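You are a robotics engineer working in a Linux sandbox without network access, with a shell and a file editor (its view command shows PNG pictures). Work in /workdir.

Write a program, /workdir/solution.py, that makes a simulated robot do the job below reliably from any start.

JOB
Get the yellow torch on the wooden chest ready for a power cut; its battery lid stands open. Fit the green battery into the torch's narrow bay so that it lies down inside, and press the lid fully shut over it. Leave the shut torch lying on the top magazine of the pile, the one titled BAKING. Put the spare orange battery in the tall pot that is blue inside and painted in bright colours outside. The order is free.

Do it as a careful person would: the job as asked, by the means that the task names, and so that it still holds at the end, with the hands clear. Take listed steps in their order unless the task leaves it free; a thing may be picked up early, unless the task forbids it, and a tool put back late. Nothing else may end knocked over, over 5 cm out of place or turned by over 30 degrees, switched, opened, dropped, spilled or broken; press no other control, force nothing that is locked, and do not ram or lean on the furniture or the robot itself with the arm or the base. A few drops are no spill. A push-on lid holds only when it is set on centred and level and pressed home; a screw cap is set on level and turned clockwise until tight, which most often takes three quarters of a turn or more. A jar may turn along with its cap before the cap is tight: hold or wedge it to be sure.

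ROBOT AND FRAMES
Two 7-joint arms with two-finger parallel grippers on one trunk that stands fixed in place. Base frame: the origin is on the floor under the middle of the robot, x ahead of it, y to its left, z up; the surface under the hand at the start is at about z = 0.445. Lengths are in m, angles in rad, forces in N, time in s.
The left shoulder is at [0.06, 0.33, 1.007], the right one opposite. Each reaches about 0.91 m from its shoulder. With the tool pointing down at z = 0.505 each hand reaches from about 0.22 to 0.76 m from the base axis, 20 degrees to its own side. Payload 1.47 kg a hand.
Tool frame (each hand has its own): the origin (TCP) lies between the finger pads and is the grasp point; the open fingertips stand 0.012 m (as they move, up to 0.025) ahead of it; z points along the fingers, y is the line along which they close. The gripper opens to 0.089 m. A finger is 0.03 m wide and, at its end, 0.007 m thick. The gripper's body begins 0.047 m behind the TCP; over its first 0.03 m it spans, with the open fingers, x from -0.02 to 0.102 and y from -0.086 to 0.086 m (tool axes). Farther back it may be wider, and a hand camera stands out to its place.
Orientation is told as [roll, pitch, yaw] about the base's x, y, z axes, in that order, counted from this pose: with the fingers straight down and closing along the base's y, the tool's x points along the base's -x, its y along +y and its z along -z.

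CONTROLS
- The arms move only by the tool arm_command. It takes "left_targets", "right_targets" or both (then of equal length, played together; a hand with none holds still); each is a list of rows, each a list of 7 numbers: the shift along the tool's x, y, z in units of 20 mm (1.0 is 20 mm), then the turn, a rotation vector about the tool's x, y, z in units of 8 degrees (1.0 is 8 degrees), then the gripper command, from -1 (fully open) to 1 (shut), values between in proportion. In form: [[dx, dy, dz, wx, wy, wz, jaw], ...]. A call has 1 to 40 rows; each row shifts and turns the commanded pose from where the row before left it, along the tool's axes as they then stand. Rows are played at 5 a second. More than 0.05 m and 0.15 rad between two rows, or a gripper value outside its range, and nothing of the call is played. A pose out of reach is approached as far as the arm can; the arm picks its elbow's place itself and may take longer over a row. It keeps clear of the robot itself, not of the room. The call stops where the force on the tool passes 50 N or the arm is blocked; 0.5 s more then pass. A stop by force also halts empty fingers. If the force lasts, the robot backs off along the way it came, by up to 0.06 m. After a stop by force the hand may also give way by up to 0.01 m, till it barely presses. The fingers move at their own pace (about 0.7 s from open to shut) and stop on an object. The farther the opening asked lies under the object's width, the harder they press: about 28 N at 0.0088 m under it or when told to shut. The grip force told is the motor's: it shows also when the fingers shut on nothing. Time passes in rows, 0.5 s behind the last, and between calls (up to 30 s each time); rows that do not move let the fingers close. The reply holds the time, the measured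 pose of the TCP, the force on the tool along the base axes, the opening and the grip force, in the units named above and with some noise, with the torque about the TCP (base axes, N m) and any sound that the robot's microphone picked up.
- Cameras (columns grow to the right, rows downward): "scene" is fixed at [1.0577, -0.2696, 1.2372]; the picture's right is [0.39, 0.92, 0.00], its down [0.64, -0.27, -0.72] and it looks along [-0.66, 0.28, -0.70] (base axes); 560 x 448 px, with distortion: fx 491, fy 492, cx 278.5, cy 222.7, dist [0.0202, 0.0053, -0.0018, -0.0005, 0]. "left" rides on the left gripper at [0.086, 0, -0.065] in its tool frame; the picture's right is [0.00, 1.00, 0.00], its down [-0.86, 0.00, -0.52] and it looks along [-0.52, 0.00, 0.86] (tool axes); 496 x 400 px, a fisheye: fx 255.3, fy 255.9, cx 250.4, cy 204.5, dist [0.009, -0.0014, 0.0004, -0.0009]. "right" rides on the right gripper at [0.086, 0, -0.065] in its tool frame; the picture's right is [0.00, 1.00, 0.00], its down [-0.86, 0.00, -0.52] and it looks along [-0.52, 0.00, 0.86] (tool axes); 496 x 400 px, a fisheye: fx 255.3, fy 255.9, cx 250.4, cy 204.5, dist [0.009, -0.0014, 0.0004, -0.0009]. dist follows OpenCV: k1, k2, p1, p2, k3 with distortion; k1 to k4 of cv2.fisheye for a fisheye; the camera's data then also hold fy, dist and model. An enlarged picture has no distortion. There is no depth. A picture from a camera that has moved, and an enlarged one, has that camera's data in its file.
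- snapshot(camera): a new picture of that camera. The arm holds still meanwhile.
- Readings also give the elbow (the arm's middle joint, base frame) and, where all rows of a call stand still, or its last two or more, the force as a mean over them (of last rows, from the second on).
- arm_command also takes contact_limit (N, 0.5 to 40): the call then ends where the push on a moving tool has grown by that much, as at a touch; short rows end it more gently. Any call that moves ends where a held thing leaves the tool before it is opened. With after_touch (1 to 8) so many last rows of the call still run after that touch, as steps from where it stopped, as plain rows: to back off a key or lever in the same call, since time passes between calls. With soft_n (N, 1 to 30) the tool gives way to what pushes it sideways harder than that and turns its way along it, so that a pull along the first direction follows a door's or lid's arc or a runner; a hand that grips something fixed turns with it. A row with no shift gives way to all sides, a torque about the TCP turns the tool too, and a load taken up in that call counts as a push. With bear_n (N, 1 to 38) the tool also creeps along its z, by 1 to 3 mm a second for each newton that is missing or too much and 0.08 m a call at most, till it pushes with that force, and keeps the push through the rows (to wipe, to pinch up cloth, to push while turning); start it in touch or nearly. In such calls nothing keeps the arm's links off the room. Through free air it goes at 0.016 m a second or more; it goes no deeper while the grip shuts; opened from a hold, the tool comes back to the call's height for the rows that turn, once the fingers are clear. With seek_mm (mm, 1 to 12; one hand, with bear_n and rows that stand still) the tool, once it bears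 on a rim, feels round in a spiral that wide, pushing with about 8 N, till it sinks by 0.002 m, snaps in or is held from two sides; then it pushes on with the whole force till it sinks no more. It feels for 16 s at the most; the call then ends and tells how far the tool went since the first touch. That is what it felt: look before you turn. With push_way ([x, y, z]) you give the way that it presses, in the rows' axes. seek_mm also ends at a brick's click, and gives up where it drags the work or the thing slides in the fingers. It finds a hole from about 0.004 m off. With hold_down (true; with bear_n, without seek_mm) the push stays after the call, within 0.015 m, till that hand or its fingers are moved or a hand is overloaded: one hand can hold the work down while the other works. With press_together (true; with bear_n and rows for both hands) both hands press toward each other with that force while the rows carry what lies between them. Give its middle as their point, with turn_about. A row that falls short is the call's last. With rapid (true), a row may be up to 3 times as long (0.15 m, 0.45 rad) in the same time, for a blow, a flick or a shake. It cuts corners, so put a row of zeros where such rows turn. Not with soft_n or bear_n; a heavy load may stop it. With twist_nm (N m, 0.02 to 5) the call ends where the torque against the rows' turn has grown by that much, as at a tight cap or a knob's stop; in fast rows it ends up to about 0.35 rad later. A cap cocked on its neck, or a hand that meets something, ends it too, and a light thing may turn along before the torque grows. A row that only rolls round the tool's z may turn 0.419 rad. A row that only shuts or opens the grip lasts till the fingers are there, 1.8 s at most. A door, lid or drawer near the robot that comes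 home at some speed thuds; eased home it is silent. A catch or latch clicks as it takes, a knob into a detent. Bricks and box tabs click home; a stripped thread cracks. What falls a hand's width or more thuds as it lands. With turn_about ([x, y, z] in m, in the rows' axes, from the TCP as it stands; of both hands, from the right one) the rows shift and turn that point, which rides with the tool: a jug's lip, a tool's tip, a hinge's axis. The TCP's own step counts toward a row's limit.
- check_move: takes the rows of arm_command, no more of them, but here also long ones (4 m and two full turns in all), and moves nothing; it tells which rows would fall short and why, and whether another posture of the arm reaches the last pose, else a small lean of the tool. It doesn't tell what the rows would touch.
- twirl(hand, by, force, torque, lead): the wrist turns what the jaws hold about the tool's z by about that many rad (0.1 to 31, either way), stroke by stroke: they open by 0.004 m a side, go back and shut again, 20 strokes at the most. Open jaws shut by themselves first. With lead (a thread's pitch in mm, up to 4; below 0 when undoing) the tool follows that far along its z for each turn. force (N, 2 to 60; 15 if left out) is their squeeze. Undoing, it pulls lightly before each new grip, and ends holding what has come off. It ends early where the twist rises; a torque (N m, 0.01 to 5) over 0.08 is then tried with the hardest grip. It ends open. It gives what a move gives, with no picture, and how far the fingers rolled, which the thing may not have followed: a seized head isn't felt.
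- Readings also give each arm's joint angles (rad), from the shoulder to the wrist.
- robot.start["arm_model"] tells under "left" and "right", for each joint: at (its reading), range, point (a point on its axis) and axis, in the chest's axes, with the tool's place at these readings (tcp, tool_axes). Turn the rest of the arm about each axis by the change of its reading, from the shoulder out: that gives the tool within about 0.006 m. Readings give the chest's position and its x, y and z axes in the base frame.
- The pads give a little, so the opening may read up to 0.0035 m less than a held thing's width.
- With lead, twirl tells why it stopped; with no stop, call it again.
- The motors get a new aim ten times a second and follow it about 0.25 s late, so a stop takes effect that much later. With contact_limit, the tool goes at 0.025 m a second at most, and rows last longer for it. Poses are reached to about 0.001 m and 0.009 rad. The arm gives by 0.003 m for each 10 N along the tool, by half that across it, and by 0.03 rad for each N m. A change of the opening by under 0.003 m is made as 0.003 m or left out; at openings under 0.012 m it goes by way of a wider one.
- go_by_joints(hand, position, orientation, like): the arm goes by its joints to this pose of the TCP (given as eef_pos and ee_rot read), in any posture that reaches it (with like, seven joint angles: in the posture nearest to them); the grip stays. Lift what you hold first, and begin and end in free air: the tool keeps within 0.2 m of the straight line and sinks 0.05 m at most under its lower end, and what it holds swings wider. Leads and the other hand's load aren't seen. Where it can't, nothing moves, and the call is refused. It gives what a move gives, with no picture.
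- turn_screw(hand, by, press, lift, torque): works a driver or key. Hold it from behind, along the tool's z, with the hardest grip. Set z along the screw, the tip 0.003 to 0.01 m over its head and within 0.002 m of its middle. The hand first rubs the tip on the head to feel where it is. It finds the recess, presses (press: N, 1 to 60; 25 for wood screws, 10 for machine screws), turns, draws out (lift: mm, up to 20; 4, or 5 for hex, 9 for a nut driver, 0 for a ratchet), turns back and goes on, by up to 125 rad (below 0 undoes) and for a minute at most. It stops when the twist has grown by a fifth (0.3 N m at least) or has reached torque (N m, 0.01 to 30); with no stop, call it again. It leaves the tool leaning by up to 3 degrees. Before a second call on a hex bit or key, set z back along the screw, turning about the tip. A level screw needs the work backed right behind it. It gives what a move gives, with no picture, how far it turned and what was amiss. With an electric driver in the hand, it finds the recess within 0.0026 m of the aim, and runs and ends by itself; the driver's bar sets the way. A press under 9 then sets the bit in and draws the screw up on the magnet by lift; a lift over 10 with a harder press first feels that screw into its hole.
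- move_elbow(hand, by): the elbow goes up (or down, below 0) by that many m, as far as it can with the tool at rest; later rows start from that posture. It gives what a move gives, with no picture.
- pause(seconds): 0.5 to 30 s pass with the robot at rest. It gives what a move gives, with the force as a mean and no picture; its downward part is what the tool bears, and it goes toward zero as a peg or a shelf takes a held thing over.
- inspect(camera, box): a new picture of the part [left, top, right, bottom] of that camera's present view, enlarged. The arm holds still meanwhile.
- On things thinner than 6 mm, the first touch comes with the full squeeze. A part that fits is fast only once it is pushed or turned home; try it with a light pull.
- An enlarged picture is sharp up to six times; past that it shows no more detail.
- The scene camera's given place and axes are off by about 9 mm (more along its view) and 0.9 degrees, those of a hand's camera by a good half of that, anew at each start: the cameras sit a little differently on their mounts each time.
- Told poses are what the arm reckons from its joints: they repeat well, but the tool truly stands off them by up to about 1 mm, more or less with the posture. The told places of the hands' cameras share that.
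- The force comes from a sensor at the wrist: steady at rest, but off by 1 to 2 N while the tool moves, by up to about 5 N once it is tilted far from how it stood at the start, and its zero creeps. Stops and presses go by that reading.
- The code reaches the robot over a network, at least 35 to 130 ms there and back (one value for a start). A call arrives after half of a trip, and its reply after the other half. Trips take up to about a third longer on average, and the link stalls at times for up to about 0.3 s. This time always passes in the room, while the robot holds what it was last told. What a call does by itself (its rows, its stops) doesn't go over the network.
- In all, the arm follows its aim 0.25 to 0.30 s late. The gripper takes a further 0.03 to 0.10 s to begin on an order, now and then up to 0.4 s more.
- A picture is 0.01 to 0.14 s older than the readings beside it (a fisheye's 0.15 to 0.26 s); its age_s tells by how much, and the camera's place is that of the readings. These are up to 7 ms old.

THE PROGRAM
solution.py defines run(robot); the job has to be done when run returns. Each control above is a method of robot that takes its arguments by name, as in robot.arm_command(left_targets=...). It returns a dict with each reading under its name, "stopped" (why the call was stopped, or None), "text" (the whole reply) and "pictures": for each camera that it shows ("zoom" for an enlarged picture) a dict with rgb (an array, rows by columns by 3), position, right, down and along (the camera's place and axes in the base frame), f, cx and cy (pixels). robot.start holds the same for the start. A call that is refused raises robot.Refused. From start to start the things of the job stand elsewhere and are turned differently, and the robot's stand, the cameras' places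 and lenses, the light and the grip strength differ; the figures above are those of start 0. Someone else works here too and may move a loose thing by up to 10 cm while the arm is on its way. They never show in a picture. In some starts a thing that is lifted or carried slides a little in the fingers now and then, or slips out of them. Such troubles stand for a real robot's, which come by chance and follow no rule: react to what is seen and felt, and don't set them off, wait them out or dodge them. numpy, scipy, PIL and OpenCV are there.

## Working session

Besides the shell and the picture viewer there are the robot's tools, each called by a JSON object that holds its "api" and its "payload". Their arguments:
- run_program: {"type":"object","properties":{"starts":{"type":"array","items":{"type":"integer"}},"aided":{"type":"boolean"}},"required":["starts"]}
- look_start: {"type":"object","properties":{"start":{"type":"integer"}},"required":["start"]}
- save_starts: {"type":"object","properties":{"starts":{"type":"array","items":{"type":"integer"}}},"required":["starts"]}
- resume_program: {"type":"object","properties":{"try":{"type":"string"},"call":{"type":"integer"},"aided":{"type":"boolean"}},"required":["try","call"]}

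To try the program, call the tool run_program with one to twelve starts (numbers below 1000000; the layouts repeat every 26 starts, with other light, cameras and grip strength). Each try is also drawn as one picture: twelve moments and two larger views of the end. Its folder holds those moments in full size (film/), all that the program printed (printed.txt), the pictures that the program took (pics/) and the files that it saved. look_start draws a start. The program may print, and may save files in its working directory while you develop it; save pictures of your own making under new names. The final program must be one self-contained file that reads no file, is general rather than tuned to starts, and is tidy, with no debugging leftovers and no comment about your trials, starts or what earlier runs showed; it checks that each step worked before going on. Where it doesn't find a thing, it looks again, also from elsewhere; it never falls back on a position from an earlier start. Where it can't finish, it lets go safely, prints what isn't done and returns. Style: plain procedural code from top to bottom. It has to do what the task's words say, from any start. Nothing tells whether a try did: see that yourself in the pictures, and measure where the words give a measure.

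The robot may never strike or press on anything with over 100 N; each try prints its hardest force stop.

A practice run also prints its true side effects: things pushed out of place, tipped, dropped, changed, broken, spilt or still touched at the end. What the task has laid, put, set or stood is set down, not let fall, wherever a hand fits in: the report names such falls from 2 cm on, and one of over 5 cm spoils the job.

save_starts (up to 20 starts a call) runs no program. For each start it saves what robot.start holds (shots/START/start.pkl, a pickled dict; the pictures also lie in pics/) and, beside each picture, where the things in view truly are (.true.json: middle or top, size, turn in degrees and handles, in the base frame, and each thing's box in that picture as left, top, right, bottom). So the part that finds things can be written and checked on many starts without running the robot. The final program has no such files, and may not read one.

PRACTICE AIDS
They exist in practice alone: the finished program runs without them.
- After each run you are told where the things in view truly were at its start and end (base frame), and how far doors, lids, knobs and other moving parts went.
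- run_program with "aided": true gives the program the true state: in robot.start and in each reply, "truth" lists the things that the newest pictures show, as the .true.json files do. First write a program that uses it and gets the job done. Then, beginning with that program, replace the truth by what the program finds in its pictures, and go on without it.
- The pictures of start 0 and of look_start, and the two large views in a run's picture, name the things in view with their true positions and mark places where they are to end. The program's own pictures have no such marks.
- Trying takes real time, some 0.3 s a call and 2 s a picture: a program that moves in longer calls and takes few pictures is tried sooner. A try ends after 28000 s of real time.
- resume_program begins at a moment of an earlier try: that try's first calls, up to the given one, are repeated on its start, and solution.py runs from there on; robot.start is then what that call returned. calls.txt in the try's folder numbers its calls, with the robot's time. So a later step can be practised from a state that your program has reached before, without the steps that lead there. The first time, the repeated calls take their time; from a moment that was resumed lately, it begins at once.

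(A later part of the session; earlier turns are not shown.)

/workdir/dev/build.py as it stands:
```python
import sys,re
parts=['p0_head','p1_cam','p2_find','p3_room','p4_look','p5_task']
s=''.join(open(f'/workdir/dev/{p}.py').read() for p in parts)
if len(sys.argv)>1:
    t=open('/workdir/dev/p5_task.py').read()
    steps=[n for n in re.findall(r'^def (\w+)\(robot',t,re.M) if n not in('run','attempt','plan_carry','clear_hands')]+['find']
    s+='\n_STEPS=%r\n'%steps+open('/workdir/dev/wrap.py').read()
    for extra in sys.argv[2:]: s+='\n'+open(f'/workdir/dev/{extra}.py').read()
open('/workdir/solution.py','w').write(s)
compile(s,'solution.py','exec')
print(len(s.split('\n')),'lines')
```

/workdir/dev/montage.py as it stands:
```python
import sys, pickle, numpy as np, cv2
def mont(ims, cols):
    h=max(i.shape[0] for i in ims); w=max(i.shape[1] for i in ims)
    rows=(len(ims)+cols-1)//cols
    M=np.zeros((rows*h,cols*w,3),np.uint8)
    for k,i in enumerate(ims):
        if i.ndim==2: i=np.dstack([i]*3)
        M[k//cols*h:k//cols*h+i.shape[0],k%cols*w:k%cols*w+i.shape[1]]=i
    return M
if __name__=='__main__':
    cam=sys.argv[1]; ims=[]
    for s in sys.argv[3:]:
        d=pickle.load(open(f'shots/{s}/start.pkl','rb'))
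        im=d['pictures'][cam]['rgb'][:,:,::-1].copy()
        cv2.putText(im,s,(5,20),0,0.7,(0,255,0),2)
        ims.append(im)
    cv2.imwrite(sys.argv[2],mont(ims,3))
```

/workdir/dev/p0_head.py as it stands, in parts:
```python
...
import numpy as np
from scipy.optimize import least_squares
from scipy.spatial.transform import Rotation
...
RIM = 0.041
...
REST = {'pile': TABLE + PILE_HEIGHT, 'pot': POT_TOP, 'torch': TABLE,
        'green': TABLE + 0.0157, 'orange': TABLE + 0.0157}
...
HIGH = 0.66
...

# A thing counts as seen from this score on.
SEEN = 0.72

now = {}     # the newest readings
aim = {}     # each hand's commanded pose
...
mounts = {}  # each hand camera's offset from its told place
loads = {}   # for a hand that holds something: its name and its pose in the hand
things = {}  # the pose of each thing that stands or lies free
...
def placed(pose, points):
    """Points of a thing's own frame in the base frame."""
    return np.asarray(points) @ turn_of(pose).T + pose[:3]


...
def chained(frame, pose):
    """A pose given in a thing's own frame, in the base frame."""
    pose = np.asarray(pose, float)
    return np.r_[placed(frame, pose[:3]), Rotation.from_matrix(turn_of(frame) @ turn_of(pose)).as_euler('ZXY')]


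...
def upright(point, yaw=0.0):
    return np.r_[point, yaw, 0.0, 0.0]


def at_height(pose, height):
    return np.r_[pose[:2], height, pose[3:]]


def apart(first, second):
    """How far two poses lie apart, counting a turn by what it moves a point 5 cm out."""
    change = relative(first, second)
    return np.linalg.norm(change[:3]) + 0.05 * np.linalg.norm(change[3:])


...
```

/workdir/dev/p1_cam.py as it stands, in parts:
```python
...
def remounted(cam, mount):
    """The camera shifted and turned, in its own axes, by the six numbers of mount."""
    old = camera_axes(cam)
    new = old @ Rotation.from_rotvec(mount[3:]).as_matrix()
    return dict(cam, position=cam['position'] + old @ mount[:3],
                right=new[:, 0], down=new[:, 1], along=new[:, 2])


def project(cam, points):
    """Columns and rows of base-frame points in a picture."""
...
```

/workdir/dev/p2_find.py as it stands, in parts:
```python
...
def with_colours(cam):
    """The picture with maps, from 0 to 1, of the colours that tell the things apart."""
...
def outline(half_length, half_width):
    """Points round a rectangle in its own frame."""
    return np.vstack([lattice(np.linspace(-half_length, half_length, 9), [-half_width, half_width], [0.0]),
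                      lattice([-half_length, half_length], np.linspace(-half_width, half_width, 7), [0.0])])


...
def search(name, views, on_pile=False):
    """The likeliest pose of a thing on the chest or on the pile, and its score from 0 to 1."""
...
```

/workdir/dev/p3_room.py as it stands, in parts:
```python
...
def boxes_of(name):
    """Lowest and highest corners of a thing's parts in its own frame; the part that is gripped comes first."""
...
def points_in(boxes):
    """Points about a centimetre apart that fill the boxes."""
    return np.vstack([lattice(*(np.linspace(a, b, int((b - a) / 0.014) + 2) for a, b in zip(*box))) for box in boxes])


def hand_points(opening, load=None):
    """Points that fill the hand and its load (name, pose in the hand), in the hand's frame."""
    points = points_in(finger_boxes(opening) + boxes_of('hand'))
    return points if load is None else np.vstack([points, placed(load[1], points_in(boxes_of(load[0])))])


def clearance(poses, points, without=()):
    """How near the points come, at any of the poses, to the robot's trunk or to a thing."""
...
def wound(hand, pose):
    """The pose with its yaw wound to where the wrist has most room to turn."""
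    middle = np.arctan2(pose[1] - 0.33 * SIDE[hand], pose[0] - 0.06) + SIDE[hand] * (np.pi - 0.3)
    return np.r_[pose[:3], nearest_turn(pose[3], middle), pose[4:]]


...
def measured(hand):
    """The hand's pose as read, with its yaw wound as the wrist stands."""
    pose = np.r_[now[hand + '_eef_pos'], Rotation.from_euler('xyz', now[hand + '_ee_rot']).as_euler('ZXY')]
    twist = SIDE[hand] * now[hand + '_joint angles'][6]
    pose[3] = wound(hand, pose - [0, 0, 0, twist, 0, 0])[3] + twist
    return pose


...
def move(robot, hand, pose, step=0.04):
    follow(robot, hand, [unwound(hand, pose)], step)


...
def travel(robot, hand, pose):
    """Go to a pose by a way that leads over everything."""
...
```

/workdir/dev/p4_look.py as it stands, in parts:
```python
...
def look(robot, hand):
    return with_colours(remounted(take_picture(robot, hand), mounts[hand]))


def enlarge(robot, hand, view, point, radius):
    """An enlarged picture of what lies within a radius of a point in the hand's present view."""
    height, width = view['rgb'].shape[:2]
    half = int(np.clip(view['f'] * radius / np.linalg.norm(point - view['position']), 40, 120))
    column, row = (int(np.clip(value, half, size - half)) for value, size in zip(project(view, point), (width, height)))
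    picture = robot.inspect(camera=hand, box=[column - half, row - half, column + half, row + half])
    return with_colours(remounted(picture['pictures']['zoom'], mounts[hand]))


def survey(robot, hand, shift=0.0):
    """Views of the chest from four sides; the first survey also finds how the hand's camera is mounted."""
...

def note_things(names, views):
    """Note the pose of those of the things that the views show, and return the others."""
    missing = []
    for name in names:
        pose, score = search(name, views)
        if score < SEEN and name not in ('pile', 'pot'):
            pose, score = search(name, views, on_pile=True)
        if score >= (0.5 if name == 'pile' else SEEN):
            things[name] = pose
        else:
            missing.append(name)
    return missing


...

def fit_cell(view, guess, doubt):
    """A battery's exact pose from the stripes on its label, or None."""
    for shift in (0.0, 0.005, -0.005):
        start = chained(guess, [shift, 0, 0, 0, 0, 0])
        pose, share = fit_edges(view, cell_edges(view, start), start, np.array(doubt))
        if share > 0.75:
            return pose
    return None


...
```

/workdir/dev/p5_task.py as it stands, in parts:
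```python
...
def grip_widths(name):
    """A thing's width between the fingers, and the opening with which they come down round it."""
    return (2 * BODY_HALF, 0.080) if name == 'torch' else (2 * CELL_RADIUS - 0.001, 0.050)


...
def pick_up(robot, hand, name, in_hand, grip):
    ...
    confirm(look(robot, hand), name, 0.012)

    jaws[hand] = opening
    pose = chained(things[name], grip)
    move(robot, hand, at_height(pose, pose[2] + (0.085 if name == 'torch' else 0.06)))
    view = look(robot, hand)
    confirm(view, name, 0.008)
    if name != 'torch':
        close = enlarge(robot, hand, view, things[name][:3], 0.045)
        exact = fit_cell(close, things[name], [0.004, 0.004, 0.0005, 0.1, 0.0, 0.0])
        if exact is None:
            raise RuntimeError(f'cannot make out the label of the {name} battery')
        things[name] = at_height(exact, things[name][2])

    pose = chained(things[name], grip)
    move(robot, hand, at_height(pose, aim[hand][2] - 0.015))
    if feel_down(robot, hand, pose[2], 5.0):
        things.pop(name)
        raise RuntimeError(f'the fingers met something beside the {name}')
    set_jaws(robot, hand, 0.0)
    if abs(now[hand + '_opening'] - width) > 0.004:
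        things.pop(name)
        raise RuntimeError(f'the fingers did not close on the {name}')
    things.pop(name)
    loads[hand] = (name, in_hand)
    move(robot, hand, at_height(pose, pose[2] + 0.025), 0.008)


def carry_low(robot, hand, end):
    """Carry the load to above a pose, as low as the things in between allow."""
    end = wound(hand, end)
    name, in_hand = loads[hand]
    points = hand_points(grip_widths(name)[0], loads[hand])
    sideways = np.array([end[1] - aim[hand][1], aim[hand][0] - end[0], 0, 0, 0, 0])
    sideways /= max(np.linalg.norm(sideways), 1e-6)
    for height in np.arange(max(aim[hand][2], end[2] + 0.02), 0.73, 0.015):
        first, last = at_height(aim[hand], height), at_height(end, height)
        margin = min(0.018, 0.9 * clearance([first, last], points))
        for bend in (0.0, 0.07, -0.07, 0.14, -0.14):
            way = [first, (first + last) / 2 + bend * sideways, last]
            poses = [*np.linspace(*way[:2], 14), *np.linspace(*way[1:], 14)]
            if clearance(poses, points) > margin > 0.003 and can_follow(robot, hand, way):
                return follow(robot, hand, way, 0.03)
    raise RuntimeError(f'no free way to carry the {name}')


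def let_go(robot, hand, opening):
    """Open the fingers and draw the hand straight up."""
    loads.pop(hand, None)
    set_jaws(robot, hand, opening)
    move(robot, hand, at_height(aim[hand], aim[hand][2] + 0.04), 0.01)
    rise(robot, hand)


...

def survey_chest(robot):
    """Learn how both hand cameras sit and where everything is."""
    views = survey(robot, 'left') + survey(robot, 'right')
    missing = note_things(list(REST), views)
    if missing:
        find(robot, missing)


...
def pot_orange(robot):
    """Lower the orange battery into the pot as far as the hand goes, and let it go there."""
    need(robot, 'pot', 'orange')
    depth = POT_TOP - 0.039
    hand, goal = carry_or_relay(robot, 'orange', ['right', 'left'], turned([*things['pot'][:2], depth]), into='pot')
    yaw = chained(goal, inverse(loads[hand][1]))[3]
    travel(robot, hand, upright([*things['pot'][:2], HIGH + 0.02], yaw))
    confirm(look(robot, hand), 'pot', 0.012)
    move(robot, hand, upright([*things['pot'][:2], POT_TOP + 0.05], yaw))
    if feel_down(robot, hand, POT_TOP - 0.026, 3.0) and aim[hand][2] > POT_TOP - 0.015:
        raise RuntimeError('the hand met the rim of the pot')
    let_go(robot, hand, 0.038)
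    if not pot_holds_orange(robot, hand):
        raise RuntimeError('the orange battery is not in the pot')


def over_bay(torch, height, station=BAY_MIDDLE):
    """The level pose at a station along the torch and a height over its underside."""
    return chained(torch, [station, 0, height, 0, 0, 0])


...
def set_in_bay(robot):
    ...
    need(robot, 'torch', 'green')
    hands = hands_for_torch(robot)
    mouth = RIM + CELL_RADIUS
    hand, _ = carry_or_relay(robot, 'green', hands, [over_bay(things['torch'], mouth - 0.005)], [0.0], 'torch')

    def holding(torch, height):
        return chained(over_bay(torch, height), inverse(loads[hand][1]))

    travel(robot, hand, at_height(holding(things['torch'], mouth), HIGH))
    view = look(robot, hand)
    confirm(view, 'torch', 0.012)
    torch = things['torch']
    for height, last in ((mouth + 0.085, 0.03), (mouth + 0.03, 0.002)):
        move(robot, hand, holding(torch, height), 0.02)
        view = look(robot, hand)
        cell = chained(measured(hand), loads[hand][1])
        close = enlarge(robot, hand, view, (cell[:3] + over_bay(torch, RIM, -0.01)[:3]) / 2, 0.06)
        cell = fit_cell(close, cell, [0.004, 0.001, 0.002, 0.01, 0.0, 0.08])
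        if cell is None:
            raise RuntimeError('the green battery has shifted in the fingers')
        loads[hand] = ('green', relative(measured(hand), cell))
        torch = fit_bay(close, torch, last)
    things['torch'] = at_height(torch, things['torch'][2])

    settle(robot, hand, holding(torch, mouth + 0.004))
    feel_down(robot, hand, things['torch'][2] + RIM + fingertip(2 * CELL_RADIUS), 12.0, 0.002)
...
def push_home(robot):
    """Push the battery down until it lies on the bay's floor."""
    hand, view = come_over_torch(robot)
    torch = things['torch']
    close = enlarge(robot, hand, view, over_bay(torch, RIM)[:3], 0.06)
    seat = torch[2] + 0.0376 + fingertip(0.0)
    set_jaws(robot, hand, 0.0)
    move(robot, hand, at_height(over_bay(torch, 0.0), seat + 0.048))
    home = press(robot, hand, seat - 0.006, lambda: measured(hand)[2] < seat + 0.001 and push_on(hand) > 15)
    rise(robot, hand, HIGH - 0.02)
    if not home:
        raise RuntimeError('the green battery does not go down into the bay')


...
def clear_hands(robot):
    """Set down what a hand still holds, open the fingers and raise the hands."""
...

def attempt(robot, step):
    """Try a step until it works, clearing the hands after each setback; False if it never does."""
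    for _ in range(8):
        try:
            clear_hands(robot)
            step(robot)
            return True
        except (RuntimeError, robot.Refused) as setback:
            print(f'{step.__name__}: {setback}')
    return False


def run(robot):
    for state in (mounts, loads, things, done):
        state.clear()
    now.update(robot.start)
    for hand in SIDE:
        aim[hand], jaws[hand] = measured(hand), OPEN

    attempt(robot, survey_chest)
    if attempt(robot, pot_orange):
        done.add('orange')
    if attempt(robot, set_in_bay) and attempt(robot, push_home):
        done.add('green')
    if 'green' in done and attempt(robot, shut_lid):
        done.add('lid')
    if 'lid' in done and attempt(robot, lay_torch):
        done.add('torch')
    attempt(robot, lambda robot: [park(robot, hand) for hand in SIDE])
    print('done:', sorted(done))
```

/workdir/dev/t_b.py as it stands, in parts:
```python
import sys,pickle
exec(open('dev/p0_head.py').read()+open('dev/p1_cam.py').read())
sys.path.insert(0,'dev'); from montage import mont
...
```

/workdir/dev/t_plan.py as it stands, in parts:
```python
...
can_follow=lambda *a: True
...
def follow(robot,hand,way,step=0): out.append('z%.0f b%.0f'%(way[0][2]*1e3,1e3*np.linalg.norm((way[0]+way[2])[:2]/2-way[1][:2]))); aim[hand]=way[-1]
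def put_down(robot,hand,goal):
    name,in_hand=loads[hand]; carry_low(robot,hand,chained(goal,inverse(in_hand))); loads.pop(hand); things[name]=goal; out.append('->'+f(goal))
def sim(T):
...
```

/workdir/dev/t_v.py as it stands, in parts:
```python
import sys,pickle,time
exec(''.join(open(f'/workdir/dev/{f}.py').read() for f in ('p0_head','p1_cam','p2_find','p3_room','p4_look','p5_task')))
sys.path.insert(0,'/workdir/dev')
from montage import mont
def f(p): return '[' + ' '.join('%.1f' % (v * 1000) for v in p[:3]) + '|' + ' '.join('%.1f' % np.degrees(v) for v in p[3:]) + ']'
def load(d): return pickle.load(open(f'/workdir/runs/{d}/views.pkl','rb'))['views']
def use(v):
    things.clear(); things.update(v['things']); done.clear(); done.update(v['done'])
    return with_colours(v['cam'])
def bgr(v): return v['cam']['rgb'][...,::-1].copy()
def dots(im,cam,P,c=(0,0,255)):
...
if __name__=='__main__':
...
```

```bash
cd /workdir && cp -r dev dev_bak1 && python - <<'E'
import re
def sub(f,a,b,n=1):
    s=open(f).read(); assert a in s,(f,a); open(f,'w').write(s.replace(a,b,n))
sub('dev/p0_head.py',"""# A thing counts as seen from this score on.
SEEN = 0.72
""","""# A thing counts as seen from this score on.
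SEEN = {'pile': 0.5, 'pot': 0.55, 'torch': 0.72, 'green': 0.72, 'orange': 0.72}
""")
s=open('dev/p4_look.py').read()
a=s.index('def note_things'); b=s.index('def fit_cell')
s=s[:a]+'''def seen_at(name, views):
    """The pose in which the views show a thing, on the chest or on the pile, or None."""
    for on_pile in (False, True)[:1 if name in ('pile', 'pot') else 2]:
        pose, score = search(name, views, on_pile)
        if score >= SEEN[name]:
            return pose
    return None


def note_things(names, views):
    """Note the pose of those of the things that the views show, and return the others."""
    poses = {name: seen_at(name, views) for name in names}
    things.update({name: pose for name, pose in poses.items() if pose is not None})
    return [name for name in names if poses[name] is None]


def find(robot, names):
    """Survey the chest, from more places if need be, until the things are found."""
    views = []
    for hand, shift in (('right', 0.0), ('left', 0.0), ('right', 0.1), ('right', -0.1)):
        views += survey(robot, hand, shift)
        names = note_things(names, views)
        if not names:
            return
    raise RuntimeError('cannot see: ' + ', '.join(names))


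def need(robot, *names):
    """Make sure that the places of these things are known."""
    missing = [name for name in names if name not in things]
    if missing:
        find(robot, missing)


def confirm(view, name, tolerance):
    """Find a thing anew in a view from above it; give up the step if it is no longer where it was."""
    for other in set(things) - {name, 'pile'}:
        pose, score = search(other, [view])
        if score > 0.88 and np.linalg.norm(pose[:2] - things[other][:2]) > 0.02:
            things[other] = pose
    believed = things[name]
    if note_things([name], [view]):
        raise RuntimeError(f'the {name} is not where it was')
    if apart(believed, things[name]) > tolerance:
        raise RuntimeError(f'the {name} has moved')


'''+s[b:]
open('dev/p4_look.py','w').write(s)

s=open('dev/p5_task.py').read()
s=s.replace("""        things.pop(name)
        raise RuntimeError(f'the fingers met""","""        raise RuntimeError(f'the fingers met""").replace("""        things.pop(name)
        raise RuntimeError(f'the fingers did not""","""        raise RuntimeError(f'the fingers did not""")
a=s.index('def carry_low'); b=s.index('def let_go')
s=s[:a]+'''def raised(poses, points):
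    """The poses, each lifted until the points clear everything there and at its neighbours."""
    heights = []
    for pose in poses:
        heights.append(pose[2])
        while heights[-1] < 0.75 and clearance([at_height(pose, heights[-1])], points) < 0.018:
            heights[-1] += 0.01
    return [at_height(pose, height) for pose, height in zip(poses, maximum_filter1d(heights, 3))]


def carry_low(robot, hand, end):
    """Carry the load to a pose by the way that keeps it lowest, so that it cannot fall far."""
    name, in_hand = loads[hand]
    start, end = aim[hand], wound(hand, end)
    points = hand_points(grip_widths(name)[0], loads[hand])
    sideways = np.array([end[1] - start[1], start[0] - end[0], 0, 0, 0, 0])
    count = int(min(max(np.linalg.norm(sideways) / 0.016, abs(end[3] - start[3]) / 0.15), 32)) + 3
    lowest = REST[name] + 0.025 - in_hand[2]
    ways = []
    for bend in (0.0, 0.25, -0.25, 0.5, -0.5):
        line = np.linspace(start, end, count) + np.outer(np.sin(np.linspace(0, np.pi, count)), bend * sideways)
        way = raised([at_height(pose, lowest) for pose in line], points)
        ways.append((np.mean(way, axis=0)[2] + 0.03 * abs(bend), way))
    for _, way in sorted(ways, key=lambda option: option[0]):
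        way = [at_height(start, max(start[2], way[0][2])), *way[1:], end]
        if can_follow(robot, hand, way):
            return follow(robot, hand, way, 0.025)
    raise RuntimeError(f'no free way to carry the {name}')


'''+s[b:]
s=s.replace("""    carry_low(robot, hand, end)
    move(robot, hand, at_height(end, end[2] + 0.02), 0.02)
""","""    carry_low(robot, hand, at_height(end, end[2] + 0.025))
""")
s=s.replace("""    travel(robot, hand, upright([*things['pot'][:2], HIGH + 0.02], yaw))
""","""    carry_low(robot, hand, upright([*things['pot'][:2], HIGH + 0.01], yaw))
""")
s=s.replace("""    travel(robot, hand, at_height(holding(things['torch'], mouth), HIGH))
    view = look(robot, hand)
    confirm(view, 'torch', 0.012)
    torch = things['torch']
    for height, last in ((mouth + 0.085, 0.03), (mouth + 0.03, 0.002)):
        move(robot, hand, holding(torch, height), 0.02)
        view = look(robot, hand)
        cell = chained(measured(hand), loads[hand][1])
        close = enlarge(robot, hand, view, (cell[:3] + over_bay(torch, RIM, -0.01)[:3]) / 2, 0.06)
""","""    carry_low(robot, hand, holding(things['torch'], mouth + 0.09))
    view = look(robot, hand)
    confirm(view, 'torch', 0.012)
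    torch = things['torch']
    for height, last in ((None, 0.03), (mouth + 0.03, 0.002)):
        if height:
            move(robot, hand, holding(torch, height), 0.02)
            view = look(robot, hand)
        cell = chained(measured(hand), loads[hand][1])
        close = enlarge(robot, hand, view, np.vstack([placed(cell, points_in(boxes_of('green'))), placed(torch, outline(0.02, 0.03) + [0, 0, RIM])]))
""")
s=s.replace("close = enlarge(robot, hand, view, things[name][:3], 0.045)","close = enlarge(robot, hand, view, placed(things[name], outline(0.042, 0.03)))")
s=s.replace("close = enlarge(robot, hand, view, over_bay(torch, RIM)[:3], 0.06)","close = enlarge(robot, hand, view, placed(over_bay(torch, RIM), outline(0.055, 0.045)))")
a=s.index('def attempt'); b=s.index('def run(')
s=s[:a]+'''def attempt(robot, step):
    """Try a step until it works, clearing the hands and looking round after each setback; False if it never does."""
    for trial in range(3):
        try:
            if trial:
                clear_hands(robot)
                for name in note_things([name for name in REST if name not in done], survey(robot, 'right')):
                    if name in ('green', 'orange'):
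                        things.pop(name, None)
            step(robot)
            return True
        except (RuntimeError, robot.Refused) as setback:
            print(f'{step.__name__}: {setback}')
    return False


'''+s[b:]
open('dev/p5_task.py','w').write(s)
sub('dev/p0_head.py',"from scipy.optimize","from scipy.ndimage import maximum_filter1d\nfrom scipy.optimize")
s=open('dev/p4_look.py').read()
a=s.index('def enlarge'); b=s.index('def survey')
s=s[:a]+'''def enlarge(robot, hand, view, points):
    """An enlarged picture of the part of the hand's present view that holds the points."""
    pixels = np.array(project(view, points))
    low, high = pixels.min(axis=1), pixels.max(axis=1)
    half = int(np.clip((high - low).max() / 2 + 6, 40, 150))
    column, row = np.clip((low + high) / 2, half, np.subtract(view['rgb'].shape[1::-1], half)).astype(int).tolist()
    picture = robot.inspect(camera=hand, box=[column - half, row - half, column + half, row + half])
    return with_colours(remounted(picture['pictures']['zoom'], mounts[hand]))


'''+s[b:]
open('dev/p4_look.py','w').write(s)
E
sed -i "s/^def follow.*/def follow(robot,hand,way,step=0): out.append('z'+','.join('%.0f'%(p[2]*100) for p in way[::2])); aim[hand]=way[-1]/; s/carry_low(robot,hand,chained(goal,inverse(in_hand)))/carry_low(robot,hand,chained(goal,inverse(in_hand))+[0,0,.025,0,0,0])/" dev/t_plan.py && time python dev/t_plan.py | cut -c1-230 | head -30; python dev/build.py dev
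```

```text
0 orange:r tilt(-5,22) green:r tilt(0,0) torch:l tilt(0,0) z50,50,54,54,54,54,54,54,54,54 ->[519 294 482|0 0 0] 0s
0 orange:r tilt(0,0) green:r tilt(14,0) torch:l tilt(0,0) z50,50,54,54,54,54,54,54,54,54 ->[519 294 482|0 0 0] 0s
1 orange:r tilt(0,0) green:l tilt(0,0) torch:l tilt(0,0) z50,50,50,50,50,50,50,53,54,54,54,54,54,54 ->[435 355 482|180 0 0] 0s
1 orange:l tilt(0,0) green:r tilt(0,0) torch:l tilt(0,0) z50,50,50,50,50,50,50,53,54,54,54,54,54,54 ->[435 355 482|180 0 0] 0s
2 orange:r tilt(0,0) torch:r tilt(0,0) z50,50,50,50,50,50 ->[440 -40 445|210 0 0] green:r tilt(0,0) torch:l tilt(0,0) z50,53,54,54,54,54,54,54,54 ->[435 198 482|210 0 0] 0s
2 orange:r tilt(0,0) torch:r tilt(0,0) z50,50,50,50,50,50,50 ->[480 -60 445|210 0 0] green:r tilt(0,0) torch:l tilt(0,0) z50,50,53,54,54,54,54,54,54,54 ->[435 198 482|210 0 0] 0s
3 orange:r tilt(0,0) green:r tilt(-14,6) torch:l tilt(0,0) z50,50,52,54,54,54,54,54,54,54 ->[535 364 482|180 0 0] 0s
3 orange:r tilt(-14,6) green:r tilt(0,0) torch:l tilt(0,0) z50,50,52,54,54,54,54,54,54,54 ->[535 364 482|180 0 0] 0s
4 orange:r tilt(-10,-0) green:r tilt(0,0) torch:l tilt(0,0) z50,50,54,54,54,54,54,54,54,54 ->[524 294 482|240 0 0] 0s
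4 orange:r tilt(0,0) green:r tilt(0,0) torch:l tilt(0,0) z50,50,54,54,54,54,54,54,54,54 ->[524 294 482|240 0 0] 0s
5 orange:r tilt(0,0) green:r tilt(0,0) torch:l tilt(0,0) z50,50,50,53,54,54,54,54,54,54,54 ->[545 194 482|30 0 0] 0s
5 orange:r tilt(0,0) green:r tilt(0,0) torch:l tilt(0,0) z50,50,50,53,54,54,54,54,54,54,54 ->[545 194 482|30 0 0] 0s
6 orange:r tilt(0,0) green:r tilt(0,0) torch:l tilt(0,0) z50,53,54,54,54,54,54,54,54,54 ->[477 244 482|0 0 0] 0s
6 orange:r tilt(0,0) green:r tilt(0,0) torch:l tilt(0,0) z50,53,54,54,54,54,54,54,54,54 ->[477 244 482|0 0 0] 0s
7 orange:r tilt(5,6) green:r tilt(0,0) torch:l tilt(0,0) z50,50,50,54,54,54,54,54,54,54,54 ->[535 305 482|120 0 0] 0s
7 orange:r tilt(0,0) green:r tilt(5,6) torch:l tilt(0,0) z50,50,50,54,54,54,54,54,54,54,54 ->[535 305 482|120 0 0] 0s
8 orange:r tilt(0,0) torch:r tilt(14,0) z50,50,50,50,50,50,50 ->[540 -100 445|270 0 0] green:r tilt(10,0) torch:l tilt(0,0) z50,50,50,50,50,53,54,54,54,54,54,54,54,54 ->[485 265 482|270 0 0] 0s
8 orange:l tilt(0,-6) torch:r tilt(14,0) z50,50,50,50,50,50,50 ->[560 -60 445|270 0 0] green:r tilt(5,-6) torch:l tilt(0,0) z50,50,50,50,53,54,54,54,54,54,54,54 ->[485 265 482|270 0 0] 0s
9 orange:r tilt(5,-0) green:r tilt(0,0) torch:r tilt(0,0) z50,50,50,50,54,54,54,54,54,54,54,54 ->[447 194 482|180 0 0] 0s
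9 orange:r tilt(0,0) green:r tilt(5,-0) torch:r tilt(0,0) z50,50,50,50,54,54,54,54,54,54,54,54 ->[447 194 482|180 0 0] 0s
10 orange:r tilt(5,0) torch:r tilt(-14,0) z50,50,50 ->[560 -80 445|0 0 0] green:r tilt(-14,0) z50,50,50,50 ->[660 -200 461|330 0 0] green:r tilt(0,0) torch:l tilt(0,0) z50,50,52,54,54,54,54,54,54,54 ->[535 166 482|0 0 0] 0s
10 orange:r tilt(-14,0) torch:r tilt(-14,0) z50,50,50 ->[560 -80 445|0 0 0] green:r tilt(5,0) z53,50,50 ->[560 -220 461|300 0 0] green:r tilt(0,0) torch:l tilt(0,0) z50,50,52,54,54,54,54,54,54,54 ->[535 166 482|0 0 0] 1s
11 orange:r tilt(0,0) green:r tilt(0,0) torch:l tilt(0,0) z50,50,50,50,55,56,56,54,54,54,54,54,54,54 ->[369 194 482|60 0 0] 0s
11 orange:r tilt(0,0) green:r tilt(0,0) torch:l tilt(0,0) z50,50,50,50,55,56,56,54,54,54,54,54,54,54 ->[369 194 482|60 0 0] 0s
12 orange:r tilt(0,0) green:r tilt(0,0) torch:l tilt(0,0) z50,50,50,52,54,54,54,54,54,54,54,54 ->[485 358 482|90 0 0] 0s
12 orange:r tilt(0,0) green:r tilt(0,0) torch:l tilt(0,0) z50,50,50,52,54,54,54,54,54,54,54,54 ->[485 358 482|90 0 0] 0s
1245 lines
real	0m4.564s
user	0m4.624s
sys	0m0.052s
```

{"api": "run_program", "payload": {"starts": [4,6], "aided": true}}

```text
start 4: the program ran to its end; ended at 191 s after 140 calls; force stops 0; side effects: none; picture: runs/013_start4/film.png
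truly, at the start (base frame, m): rechargeable battery middle [0.582, -0.124, 0.461], turned -91.0 degrees; battery bay of the torch top [0.488, 0.015, 0.45], turned 139.0 degrees; battery lid of the torch middle [0.456, -0.022, 0.532], turned to 100.0 degrees (shut 0.0, open 100.0); torch middle [0.501, 0.03, 0.473], turned 139.0 degrees; magazine middle [0.524, 0.294, 0.479], turned 91.0 degrees; rechargeable battery middle [0.551, -0.204, 0.461], turned -31.0 degrees; painted pot middle [0.304, 0.046, 0.52], turned -88.0 degrees; magazine middle [0.524, 0.289, 0.471], turned 98.0 degrees; magazine middle [0.524, 0.287, 0.464], turned 90.0 degrees; magazine middle [0.524, 0.294, 0.456], turned 96.0 degrees; magazine middle [0.524, 0.29, 0.449], turned 94.0 degrees; torch switch middle [0.526, 0.06, 0.51], turned to -0.0 degrees (shut 0.0, open 50.0); chest lid middle [0.49, 0.24, 0.428], turned to -0.0 degrees (shut 0.0, open 98.0)
truly, at the end (base frame, m): rechargeable battery middle [0.487, 0.015, 0.499], turned 139.0 degrees; battery bay of the torch top [0.487, 0.014, 0.45], turned 139.0 degrees; battery lid of the torch middle [0.455, -0.023, 0.532], turned to 100.0 degrees (shut 0.0, open 100.0); torch middle [0.5, 0.029, 0.473], turned 139.0 degrees; magazine middle [0.524, 0.294, 0.479], turned 91.0 degrees; rechargeable battery middle [0.303, 0.045, 0.465], turned -1.0 degrees; painted pot middle [0.304, 0.046, 0.52], turned -88.0 degrees; tv remote power key middle [0.421, 0.55, 0.466], slid to -0.0 (shut 0.0, open 0.002); tv remote channel up key middle [0.457, 0.55, 0.466], slid to -0.0 (shut 0.0, open 0.002); tv remote mute key middle [0.491, 0.55, 0.466], slid to -0.0 (shut 0.0, open 0.002); tv remote middle [0.509, 0.55, 0.455], turned 90.0 degrees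; disc player remote play key middle [0.441, 0.64, 0.466], slid to -0.0 (shut 0.0, open 0.002); disc player remote stop key middle [0.477, 0.64, 0.466], slid to -0.0 (shut 0.0, open 0.002); magazine middle [0.524, 0.289, 0.471], turned 98.0 degrees; magazine middle [0.524, 0.287, 0.464], turned 90.0 degrees; magazine middle [0.524, 0.294, 0.456], turned 96.0 degrees
truly, parts that move: battery lid of the torch turns from 0 (shut) to 100 (open) degrees: 100 at the start, 100 to 100 on the way, 100 at the end; torch switch turns from 0 (shut) to 50 (open) degrees: -0 at the start, -0 to -0 on the way, -0 at the end; chest lid turns from 0 (shut) to 98 (open) degrees: -0 at the start, -0 to -0 on the way, -0 at the end; tv remote channel up key slides from 0 (shut) to 2 (open) mm: -0 at the start, -0 to -0 on the way, -0 at the end; tv remote mute key slides from 0 (shut) to 2 (open) mm: -0 at the start, -0 to -0 on the way, -0 at the end; tv remote power key slides from 0 (shut) to 2 (open) mm: -0 at the start, -0 to -0 on the way, -0 at the end; disc player remote play key slides from 0 (shut) to 2 (open) mm: -0 at the start, -0 to -0 on the way, -0 at the end; disc player remote stop key slides from 0 (shut) to 2 (open) mm: -0 at the start, -0 to -0 on the way, -0 at the end
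push_home: the torch is not where it was
push_home: the torch is not where it was
push_home: the torch is not where it was
done: ['orange']

start 6: the program ran to its end; ended at 273 s after 191 calls; force stops 0; side effects: cell is still touched; picture: runs/013_start6/film.png
truly, at the start (base frame, m): rechargeable battery middle [0.541, -0.237, 0.461], turned 82.0 degrees; battery bay of the torch top [0.386, 0.003, 0.45], turned -121.0 degrees; battery lid of the torch middle [0.428, -0.022, 0.532], turned to 100.0 degrees (shut 0.0, open 100.0); torch middle [0.369, 0.013, 0.473], turned -121.0 degrees; magazine middle [0.477, 0.244, 0.479], turned 91.0 degrees; rechargeable battery middle [0.512, -0.103, 0.461], turned 23.0 degrees; painted pot middle [0.335, -0.163, 0.52], turned 121.0 degrees; magazine middle [0.477, 0.239, 0.471], turned 98.0 degrees; magazine middle [0.477, 0.237, 0.464], turned 90.0 degrees
truly, at the end (base frame, m): rechargeable battery middle [0.399, -0.459, 0.835], turned 178.0 degrees; battery bay of the torch top [0.386, 0.003, 0.45], turned -121.0 degrees; battery lid of the torch middle [0.428, -0.022, 0.532], turned to 100.0 degrees (shut 0.0, open 100.0); torch middle [0.369, 0.013, 0.473], turned -121.0 degrees; magazine middle [0.477, 0.244, 0.479], turned 91.0 degrees; rechargeable battery middle [0.336, -0.163, 0.465], turned 31.0 degrees; painted pot middle [0.335, -0.163, 0.52], turned 121.0 degrees; tv remote channel up key middle [0.41, 0.5, 0.466], slid to -0.0 (shut 0.0, open 0.002); tv remote power key middle [0.374, 0.5, 0.466], slid to -0.0 (shut 0.0, open 0.002); tv remote mute key middle [0.444, 0.5, 0.466], slid to -0.0 (shut 0.0, open 0.002); tv remote middle [0.462, 0.5, 0.455], turned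 90.0 degrees; magazine middle [0.477, 0.239, 0.471], turned 98.0 degrees
truly, parts that move: battery lid of the torch turns from 0 (shut) to 100 (open) degrees: 100 at the start, 100 to 100 on the way, 100 at the end; torch switch turns from 0 (shut) to 50 (open) degrees: -0 at the start, -0 to -0 on the way, -0 at the end; chest lid turns from 0 (shut) to 98 (open) degrees: -0 at the start, -0 to -0 on the way, -0 at the end; tv remote mute key slides from 0 (shut) to 2 (open) mm: -0 at the start, -0 to -0 on the way, -0 at the end; tv remote channel up key slides from 0 (shut) to 2 (open) mm: -0 at the start, -0 to -0 on the way, -0 at the end; tv remote power key slides from 0 (shut) to 2 (open) mm: -0 at the start, -0 to -0 on the way, -0 at the end; disc player remote eject key slides from 0 (shut) to 2 (open) mm: -0 at the start, -0 to -0 on the way, -0 at the end; disc player remote play key slides from 0 (shut) to 2 (open) mm: -0 at the start, -0 to -0 on the way, -0 at the end
pot_orange: the orange slipped out of the fingers
pot_orange: the right hand was stopped: stopped in row 3 (right hand): the held thing left the tool; the commanded pose is now the measured one
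set_in_bay: the torch is not where it was
set_in_bay: the green slipped out of the fingers
set_in_bay: the torch is not where it was
done: ['orange']
```

```bash
cd /workdir && sed -n '/== set_in_bay/,$p' runs/013_start4/log.txt | cut -c1-200 | grep -v 'search \(pot\|orange\)' | head -62; echo; grep -n '!!\|stopped\|search torch 1' runs/013_start6/log.txt | cut -c1-200; python dev/t_v.py 013_start4; python dev/t_v.py 013_start6
```

```text
  85.3 == set_in_bay
  85.3 == hands_for_torch
  85.3 == carry_or_relay green
  85.3   plan green ('right', '[0.0 0.0 13.5 | -0.0 0.0 0.0]', '[491.0 15.6 497.6 | -131.2 0.0 0.0]') 0.0s
  85.3 == pick_up right green
  93.8    #64 r n38 [580.3 -126.4 660.3 | -2.7 0.0 -0.1] F [0.3, -0.3, 0.6] w 0.0884 
  95.0    #66 truth r[0.582, -0.124, 0.461]/-91.0/0 lid 100.0 t[0.501, 0.03, 0.473]/139.0/0 r[0.303, 0.045, 0.465]/-1.0/0 p[0.304, 0.046, 0.52]/-88.0/0
  95.0   search torch 1  0.87 [504.6 28.3 445.0 | 230.2 0.0 0.0] err(-1.1 3.8 0.0 | 1.2) tilt 0 0.1s
  95.0   search green 1  1.00 [581.6 -124.7 460.7 | -1.9 0.0 0.0] err(-0.4 -0.7 -0.3 | -0.9) tilt 0 0.1s
  96.6    #67 r n4 [582.4 -124.7 535.8 | -2.2 -0.1 0.0] F [0.6, -0.2, 0.4] w 0.0496 
  97.8    #69 truth r[0.582, -0.124, 0.461]/-91.0/0 lid 100.0 t[0.501, 0.03, 0.473]/139.0/0 r[0.303, 0.045, 0.465]/-1.0/0 p[0.304, 0.046, 0.52]/-88.0/0
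  97.8   search torch 1  0.42 [506.2 -66.6 445.0 | 88.6 0.0 0.0] err(69.5 67.3 0.0 | -140.4) tilt 0 0.1s
  97.8   search green 1  1.00 [581.8 -125.8 460.7 | 356.2 0.0 0.0] err(-0.1 -1.8 -0.3 | -2.8) tilt 0 0.1s
  97.8   fit pale 1.00 [582.3 -124.8 460.8 | -1.3 0.0 0.0] change [0.4 1.1 0.1 | 2.5 0.0 0.0] err(0.3 -0.8 -0.2 | -0.3) tilt 0
  99.2    #71 r n1 [581.0 -125.0 519.3 | -1.2 -0.1 0.0] F [-0.1, -0.2, 0.4] w 0.0496 
 102.2    #72 r n12 [580.8 -124.9 474.2 | -1.2 -0.1 0.0] F [0.3, -0.1, 0.6] w 0.0496 
 103.4    #73 r n1 [580.7 -125.0 474.2 | -1.2 -0.1 0.0] F [0.2, -0.3, 0.4] w 0.0328 
 104.8    #74 r n4 [582.0 -124.6 499.2 | -1.2 0.4 0.2] F [-0.1, -0.2, -0.7] w 0.0328 
 104.8 == carry_low right
 113.2    #76 r n37 [490.3 14.8 607.5 | -131.3 -0.2 0.2] F [0.0, -0.3, -0.5] w 0.0328 
 114.4    #78 truth r[0.49, 0.014, 0.594]/139.0/0 lid 100.0 t[0.501, 0.03, 0.473]/139.0/0 r[0.303, 0.045, 0.465]/-1.0/0 p[0.304, 0.046, 0.52]/-88.0/0
 114.4   search torch 1  0.73 [500.2 29.0 445.0 | 229.2 0.0 0.0] err(1.3 -0.0 0.0 | 0.2) tilt 0 0.1s
 114.4   fit pale 0.88 [491.1 14.2 595.5 | -131.3 -0.2 1.2] change [0.1 1.0 1.9 | -0.0 0.0 1.1] err(-0.9 0.7 1.5 | -0.3) tilt 0
 114.4   fit light 1.00 [500.5 28.1 445.3 | -130.8 0.0 0.0] change [0.5 0.9 0.3 | -0.0 0.0 0.0] err(1.7 0.9 0.3 | 0.2) tilt 0
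 116.2    #80 r n4 [486.9 14.2 546.4 | -130.8 -0.2 -0.6] F [0.2, 0.1, -0.2] w 0.0328 
 117.4    #82 truth r[0.485, 0.013, 0.532]/139.0/1 lid 100.0 t[0.501, 0.03, 0.473]/139.0/0 r[0.303, 0.045, 0.465]/-1.0/0 p[0.304, 0.046, 0.52]/-88.0/0
 117.4   fit pale 0.92 [487.0 13.3 533.9 | -130.8 -0.1 0.4] change [-0.3 0.1 -0.1 | 0.1 0.0 0.0] err(-1.6 1.3 1.9 | 0.2) tilt 1
 117.4   fit light 0.88 [500.6 28.2 444.9 | -130.9 0.0 0.0] change [-0.1 0.0 -0.4 | -0.1 0.0 0.0] err(1.6 0.9 -0.1 | 0.1) tilt 0
 118.7    #84 r n2 [486.0 13.5 517.4 | -130.7 -0.1 -1.4] F [0.1, -0.2, -0.8] w 0.0328 
 119.5    #85 r n1 [487.2 13.2 518.3 | -130.8 -0.1 -1.4] F [0.2, -0.3, -0.5] w 0.0328 
 120.4    #86 r n1 [487.1 14.6 517.9 | -130.7 -0.1 -1.4] F [0.3, -0.1, -0.8] w 0.0328 
 122.0    #87 r n5 [487.8 15.6 512.4 | -130.7 0.0 -1.2] F [0.6, 0.1, 5.0] w 0.0328 
 122.0 == let_go right
 123.5    #88 r n1 [487.8 15.5 512.3 | -130.7 0.0 -1.2] F [0.2, -0.1, 0.5] w 0.0417 
 125.1    #89 r n5 [485.7 14.6 549.9 | -130.7 0.0 -1.1] F [-0.3, -0.2, 0.4] w 0.0417 
 126.5    #90 r n3 [485.9 14.3 659.3 | -130.8 -0.1 -1.4] F [0.2, -0.3, 0.5] w 0.0417 
 126.5 == push_home
 126.5 == come_over_torch
 126.5 == hands_for_torch
 128.2    #92 r n3 [477.5 1.6 639.3 | -130.7 -0.1 -0.3] F [-0.3, -0.3, 0.3] w 0.0887 
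 129.4    #94 truth r[0.487, 0.015, 0.499]/139.0/1 lid 100.0 t[0.5, 0.029, 0.473]/139.0/0 r[0.303, 0.045, 0.465]/-1.0/0 p[0.304, 0.046, 0.52]/-88.0/0
 129.4   search torch 1  0.65 [449.3 -64.5 445.0 | 180.0 0.0 0.0] err(103.8 23.1 0.0 | -49.0) tilt 0 0.1s
 129.4   search torch 1 pile 0.00 [0.0 0.0 482.5 | 0.0 0.0 0.0] err(349.9 -358.3 37.5 | 131.0) tilt 0 0.0s
 129.4 !! come_over_torch the torch is not where it was
 129.4 !! push_home the torch is not where it was
 129.4 == let_go right
 130.4    #95 r n1 [477.4 1.1 638.8 | -130.7 -0.1 -0.4] F [-0.2, -0.2, 0.3] w 0.0887 
 132.0    #96 r n5 [477.4 1.3 678.8 | -130.7 -0.1 -0.3] F [0.3, 0.0, 0.4] w 0.0887 
 136.1    #98 r n17 [441.1 -200.4 819.0 | -25.5 -0.2 0.4] F [-0.1, -0.3, 0.3] w 0.0887 
 137.3    #100 truth r[0.487, 0.015, 0.499]/139.0/1 lid 100.0 t[0.5, 0.029, 0.473]/139.0/0 r[0.303, 0.045, 0.465]/-1.0/0 p[0.304, 0.046, 0.52]/-88.0/0
 140.9    #102 r n14 [500.6 0.1 719.6 | -109.1 0.5 -0.0] F [0.1, -0.2, 0.3] w 0.0887 
 142.0    #104 truth r[0.487, 0.015, 0.499]/139.0/1 lid 100.0 t[0.5, 0.029, 0.473]/139.0/0 r[0.303, 0.045, 0.465]/-1.0/0 p[0.304, 0.046, 0.52]/-88.0/0
 145.8    #106 r n15 [560.2 -169.7 770.2 | -200.5 0.3 0.4] F [0.1, -0.2, 0.5] w 0.0887 
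 147.0    #108 truth r[0.487, 0.015, 0.499]/139.0/1 lid 100.0 t[0.5, 0.029, 0.473]/139.0/0 r[0.303, 0.045, 0.465]/-1.0/0 p[0.304, 0.046, 0.52]/-88.0/0
 150.2    #110 r n12 [459.9 -239.6 709.4 | -269.4 -0.2 0.3] F [0.5, -0.2, 0.3] w 0.0887 
 151.3    #112 truth r[0.487, 0.015, 0.499]/139.0/1 lid 100.0 t[0.5, 0.029, 0.473]/139.0/0 r[0.303, 0.045, 0.465]/-1.0/0 p[0.304, 0.046, 0.52]/-88.0/0
 151.3   search pile 4  0.40 [474.8 178.5 482.5 | 53.0 0.0 0.0] err(51.2 114.6 3.5 | -128.0) tilt 0 0.2s
 151.3   search torch 4  0.87 [499.5 26.9 445.0 | 229.2 0.0 0.0] err(1.9 1.0 0.0 | 0.2) tilt 0 0.2s
 151.3   search green 4  0.59 [502.7 40.0 460.7 | 199.7 0.0 0.0] err(-29.1 -4.6 -38.3 | -29.3) tilt 1 0.2s
 151.3   search green 4 pile 0.00 [0.0 0.0 498.2 | 0.0 0.0 0.0] err(-50.3 302.2 33.2 | -89.0) tilt 0 0.0s
 151.3 == push_home
 151.3 == come_over_torch

34:  59.0   search torch 1  0.92 [372.9 8.1 445.0 | 330.5 0.0 0.0] err(5.8 -2.2 0.0 | 1.5) tilt 0 0.1s
40:  62.3   search torch 1  0.19 [491.4 -47.8 445.0 | 129.4 0.0 0.0] err(136.3 10.9 0.0 | 160.4) tilt 0 0.0s
47:  70.4    #49 r n4 [512.9 -103.1 500.7 | -247.2 -0.1 0.1] F [0.3, 0.5, 2.7] w 0.0 stopped in row 4 (right hand): the held thing left the tool; the commanded pose is now the
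48:  72.0 !! pick_up the orange slipped out of the fingers
49:  72.0 !! carry_or_relay the orange slipped out of the fingers
50:  72.0 !! pot_orange the orange slipped out of the fingers
53:  73.8    #52 r n5 [511.1 -103.8 514.5 | -247.2 0.1 0.1] F [-0.1, -0.1, -0.4] w 0.0 stopped in row 3 (right hand): the held thing left the tool; the commanded pose is now the
54:  75.4 !! let_go the right hand was stopped: stopped in row 3 (right hand): the held thing left the tool; the commanded pose is now the measured one
79: 107.2   search torch 1  0.92 [372.7 8.3 445.0 | 330.0 0.0 0.0] err(5.6 -2.1 0.0 | 1.0) tilt 0 0.1s
85: 110.4   search torch 1  0.18 [489.5 -83.1 445.0 | 105.0 0.0 0.0] err(152.8 -20.3 0.0 | 136.0) tilt 0 0.0s
97: 124.5   search torch 1  0.64 [381.4 19.3 445.0 | 294.4 0.0 0.0] err(7.3 11.8 0.0 | -34.6) tilt 0 0.1s
109: 136.7   search torch 1  0.90 [370.0 9.9 445.0 | 330.0 0.0 0.0] err(2.5 -2.2 0.0 | 1.0) tilt 0 0.1s
118: 140.9   search torch 1  0.77 [248.4 -107.4 445.0 | 233.4 0.0 0.0] err(-41.4 -165.3 0.0 | -95.6) tilt 0 0.1s
123: 143.8   search torch 1  0.24 [487.1 -40.7 445.0 | 299.5 0.0 0.0] err(128.9 14.8 0.0 | -29.5) tilt 0 0.1s
136: 163.1   search torch 1  0.65 [334.1 -271.8 445.0 | 338.4 0.0 0.0] err(116.8 -262.1 0.0 | 9.4) tilt 0 0.1s
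137: 163.1   search torch 1 pile 0.00 [0.0 0.0 482.5 | 0.0 0.0 0.0] err(-309.6 -201.2 37.5 | 31.0) tilt 0 0.0s
138: 163.1 !! set_in_bay the torch is not where it was
143: 173.2    #119 r n19 [520.7 41.2 473.6 | -30.7 0.0 -0.1] F [-0.1, 0.1, -0.3] w 0.0328 stopped in row 16 (right hand): the force on the tool changed by as much as was asked; the
167: 207.4   search torch 1  0.90 [371.7 11.5 445.0 | 328.6 0.0 0.0] err(3.1 0.1 0.0 | -0.4) tilt 0 0.1s
172: 210.5   search torch 1  0.54 [419.6 -69.3 445.0 | 135.9 0.0 0.0] err(85.8 -44.5 0.0 | 166.9) tilt 0 0.1s
179: 218.3    #152 r n4 [521.2 41.0 503.2 | -30.8 0.1 5.9] F [-0.2, 0.1, 0.3] w 0.0 stopped in row 4 (right hand): the held thing left the tool; the commanded pose is now the
180: 219.9 !! pick_up the green slipped out of the fingers
181: 219.9 !! carry_or_relay the green slipped out of the fingers
182: 219.9 !! set_in_bay the green slipped out of the fingers
206: 252.7   search torch 1  0.73 [414.8 -74.3 445.0 | 90.9 0.0 0.0] err(84.2 -51.2 0.0 | 121.9) tilt 0 0.1s
211: 255.9   search torch 1  0.47 [428.2 -66.9 445.0 | 139.7 0.0 0.0] err(91.9 -38.0 0.0 | 170.7) tilt 0 0.1s
223: 268.4   search torch 1  0.69 [385.7 -248.7 445.0 | 207.7 0.0 0.0] err(149.1 -215.7 0.0 | -121.3) tilt 0 0.1s
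224: 268.4   search torch 1 pile 0.00 [0.0 0.0 482.5 | 0.0 0.0 0.0] err(-309.6 -201.2 37.5 | 31.0) tilt 0 0.0s
225: 268.4 !! set_in_bay the torch is not where it was
[(41, ''), (44, ''), (45, 'z'), (53, ''), (61, ''), (66, ''), (69, ''), (70, 'z'), (78, ''), (79, 'z'), (82, ''), (83, 'z'), (94, ''), (116, ''), (138, '')]
[(41, ''), (44, ''), (45, 'z'), (77, ''), (80, ''), (81, 'z'), (89, ''), (97, ''), (102, ''), (105, ''), (106, 'z'), (115, ''), (144, ''), (147, ''), (148, 'z'), (177, ''), (180, ''), (181, 'z'), (189, '')]
```

```bash
cd /workdir && python dev/t_v.py 013_start4 78 79 82 83 94 && cp dev/m1.png dev/m2.png && python dev/t_v.py 013_start6 102 115 177 189 41 89
```

```text
(no output)
```

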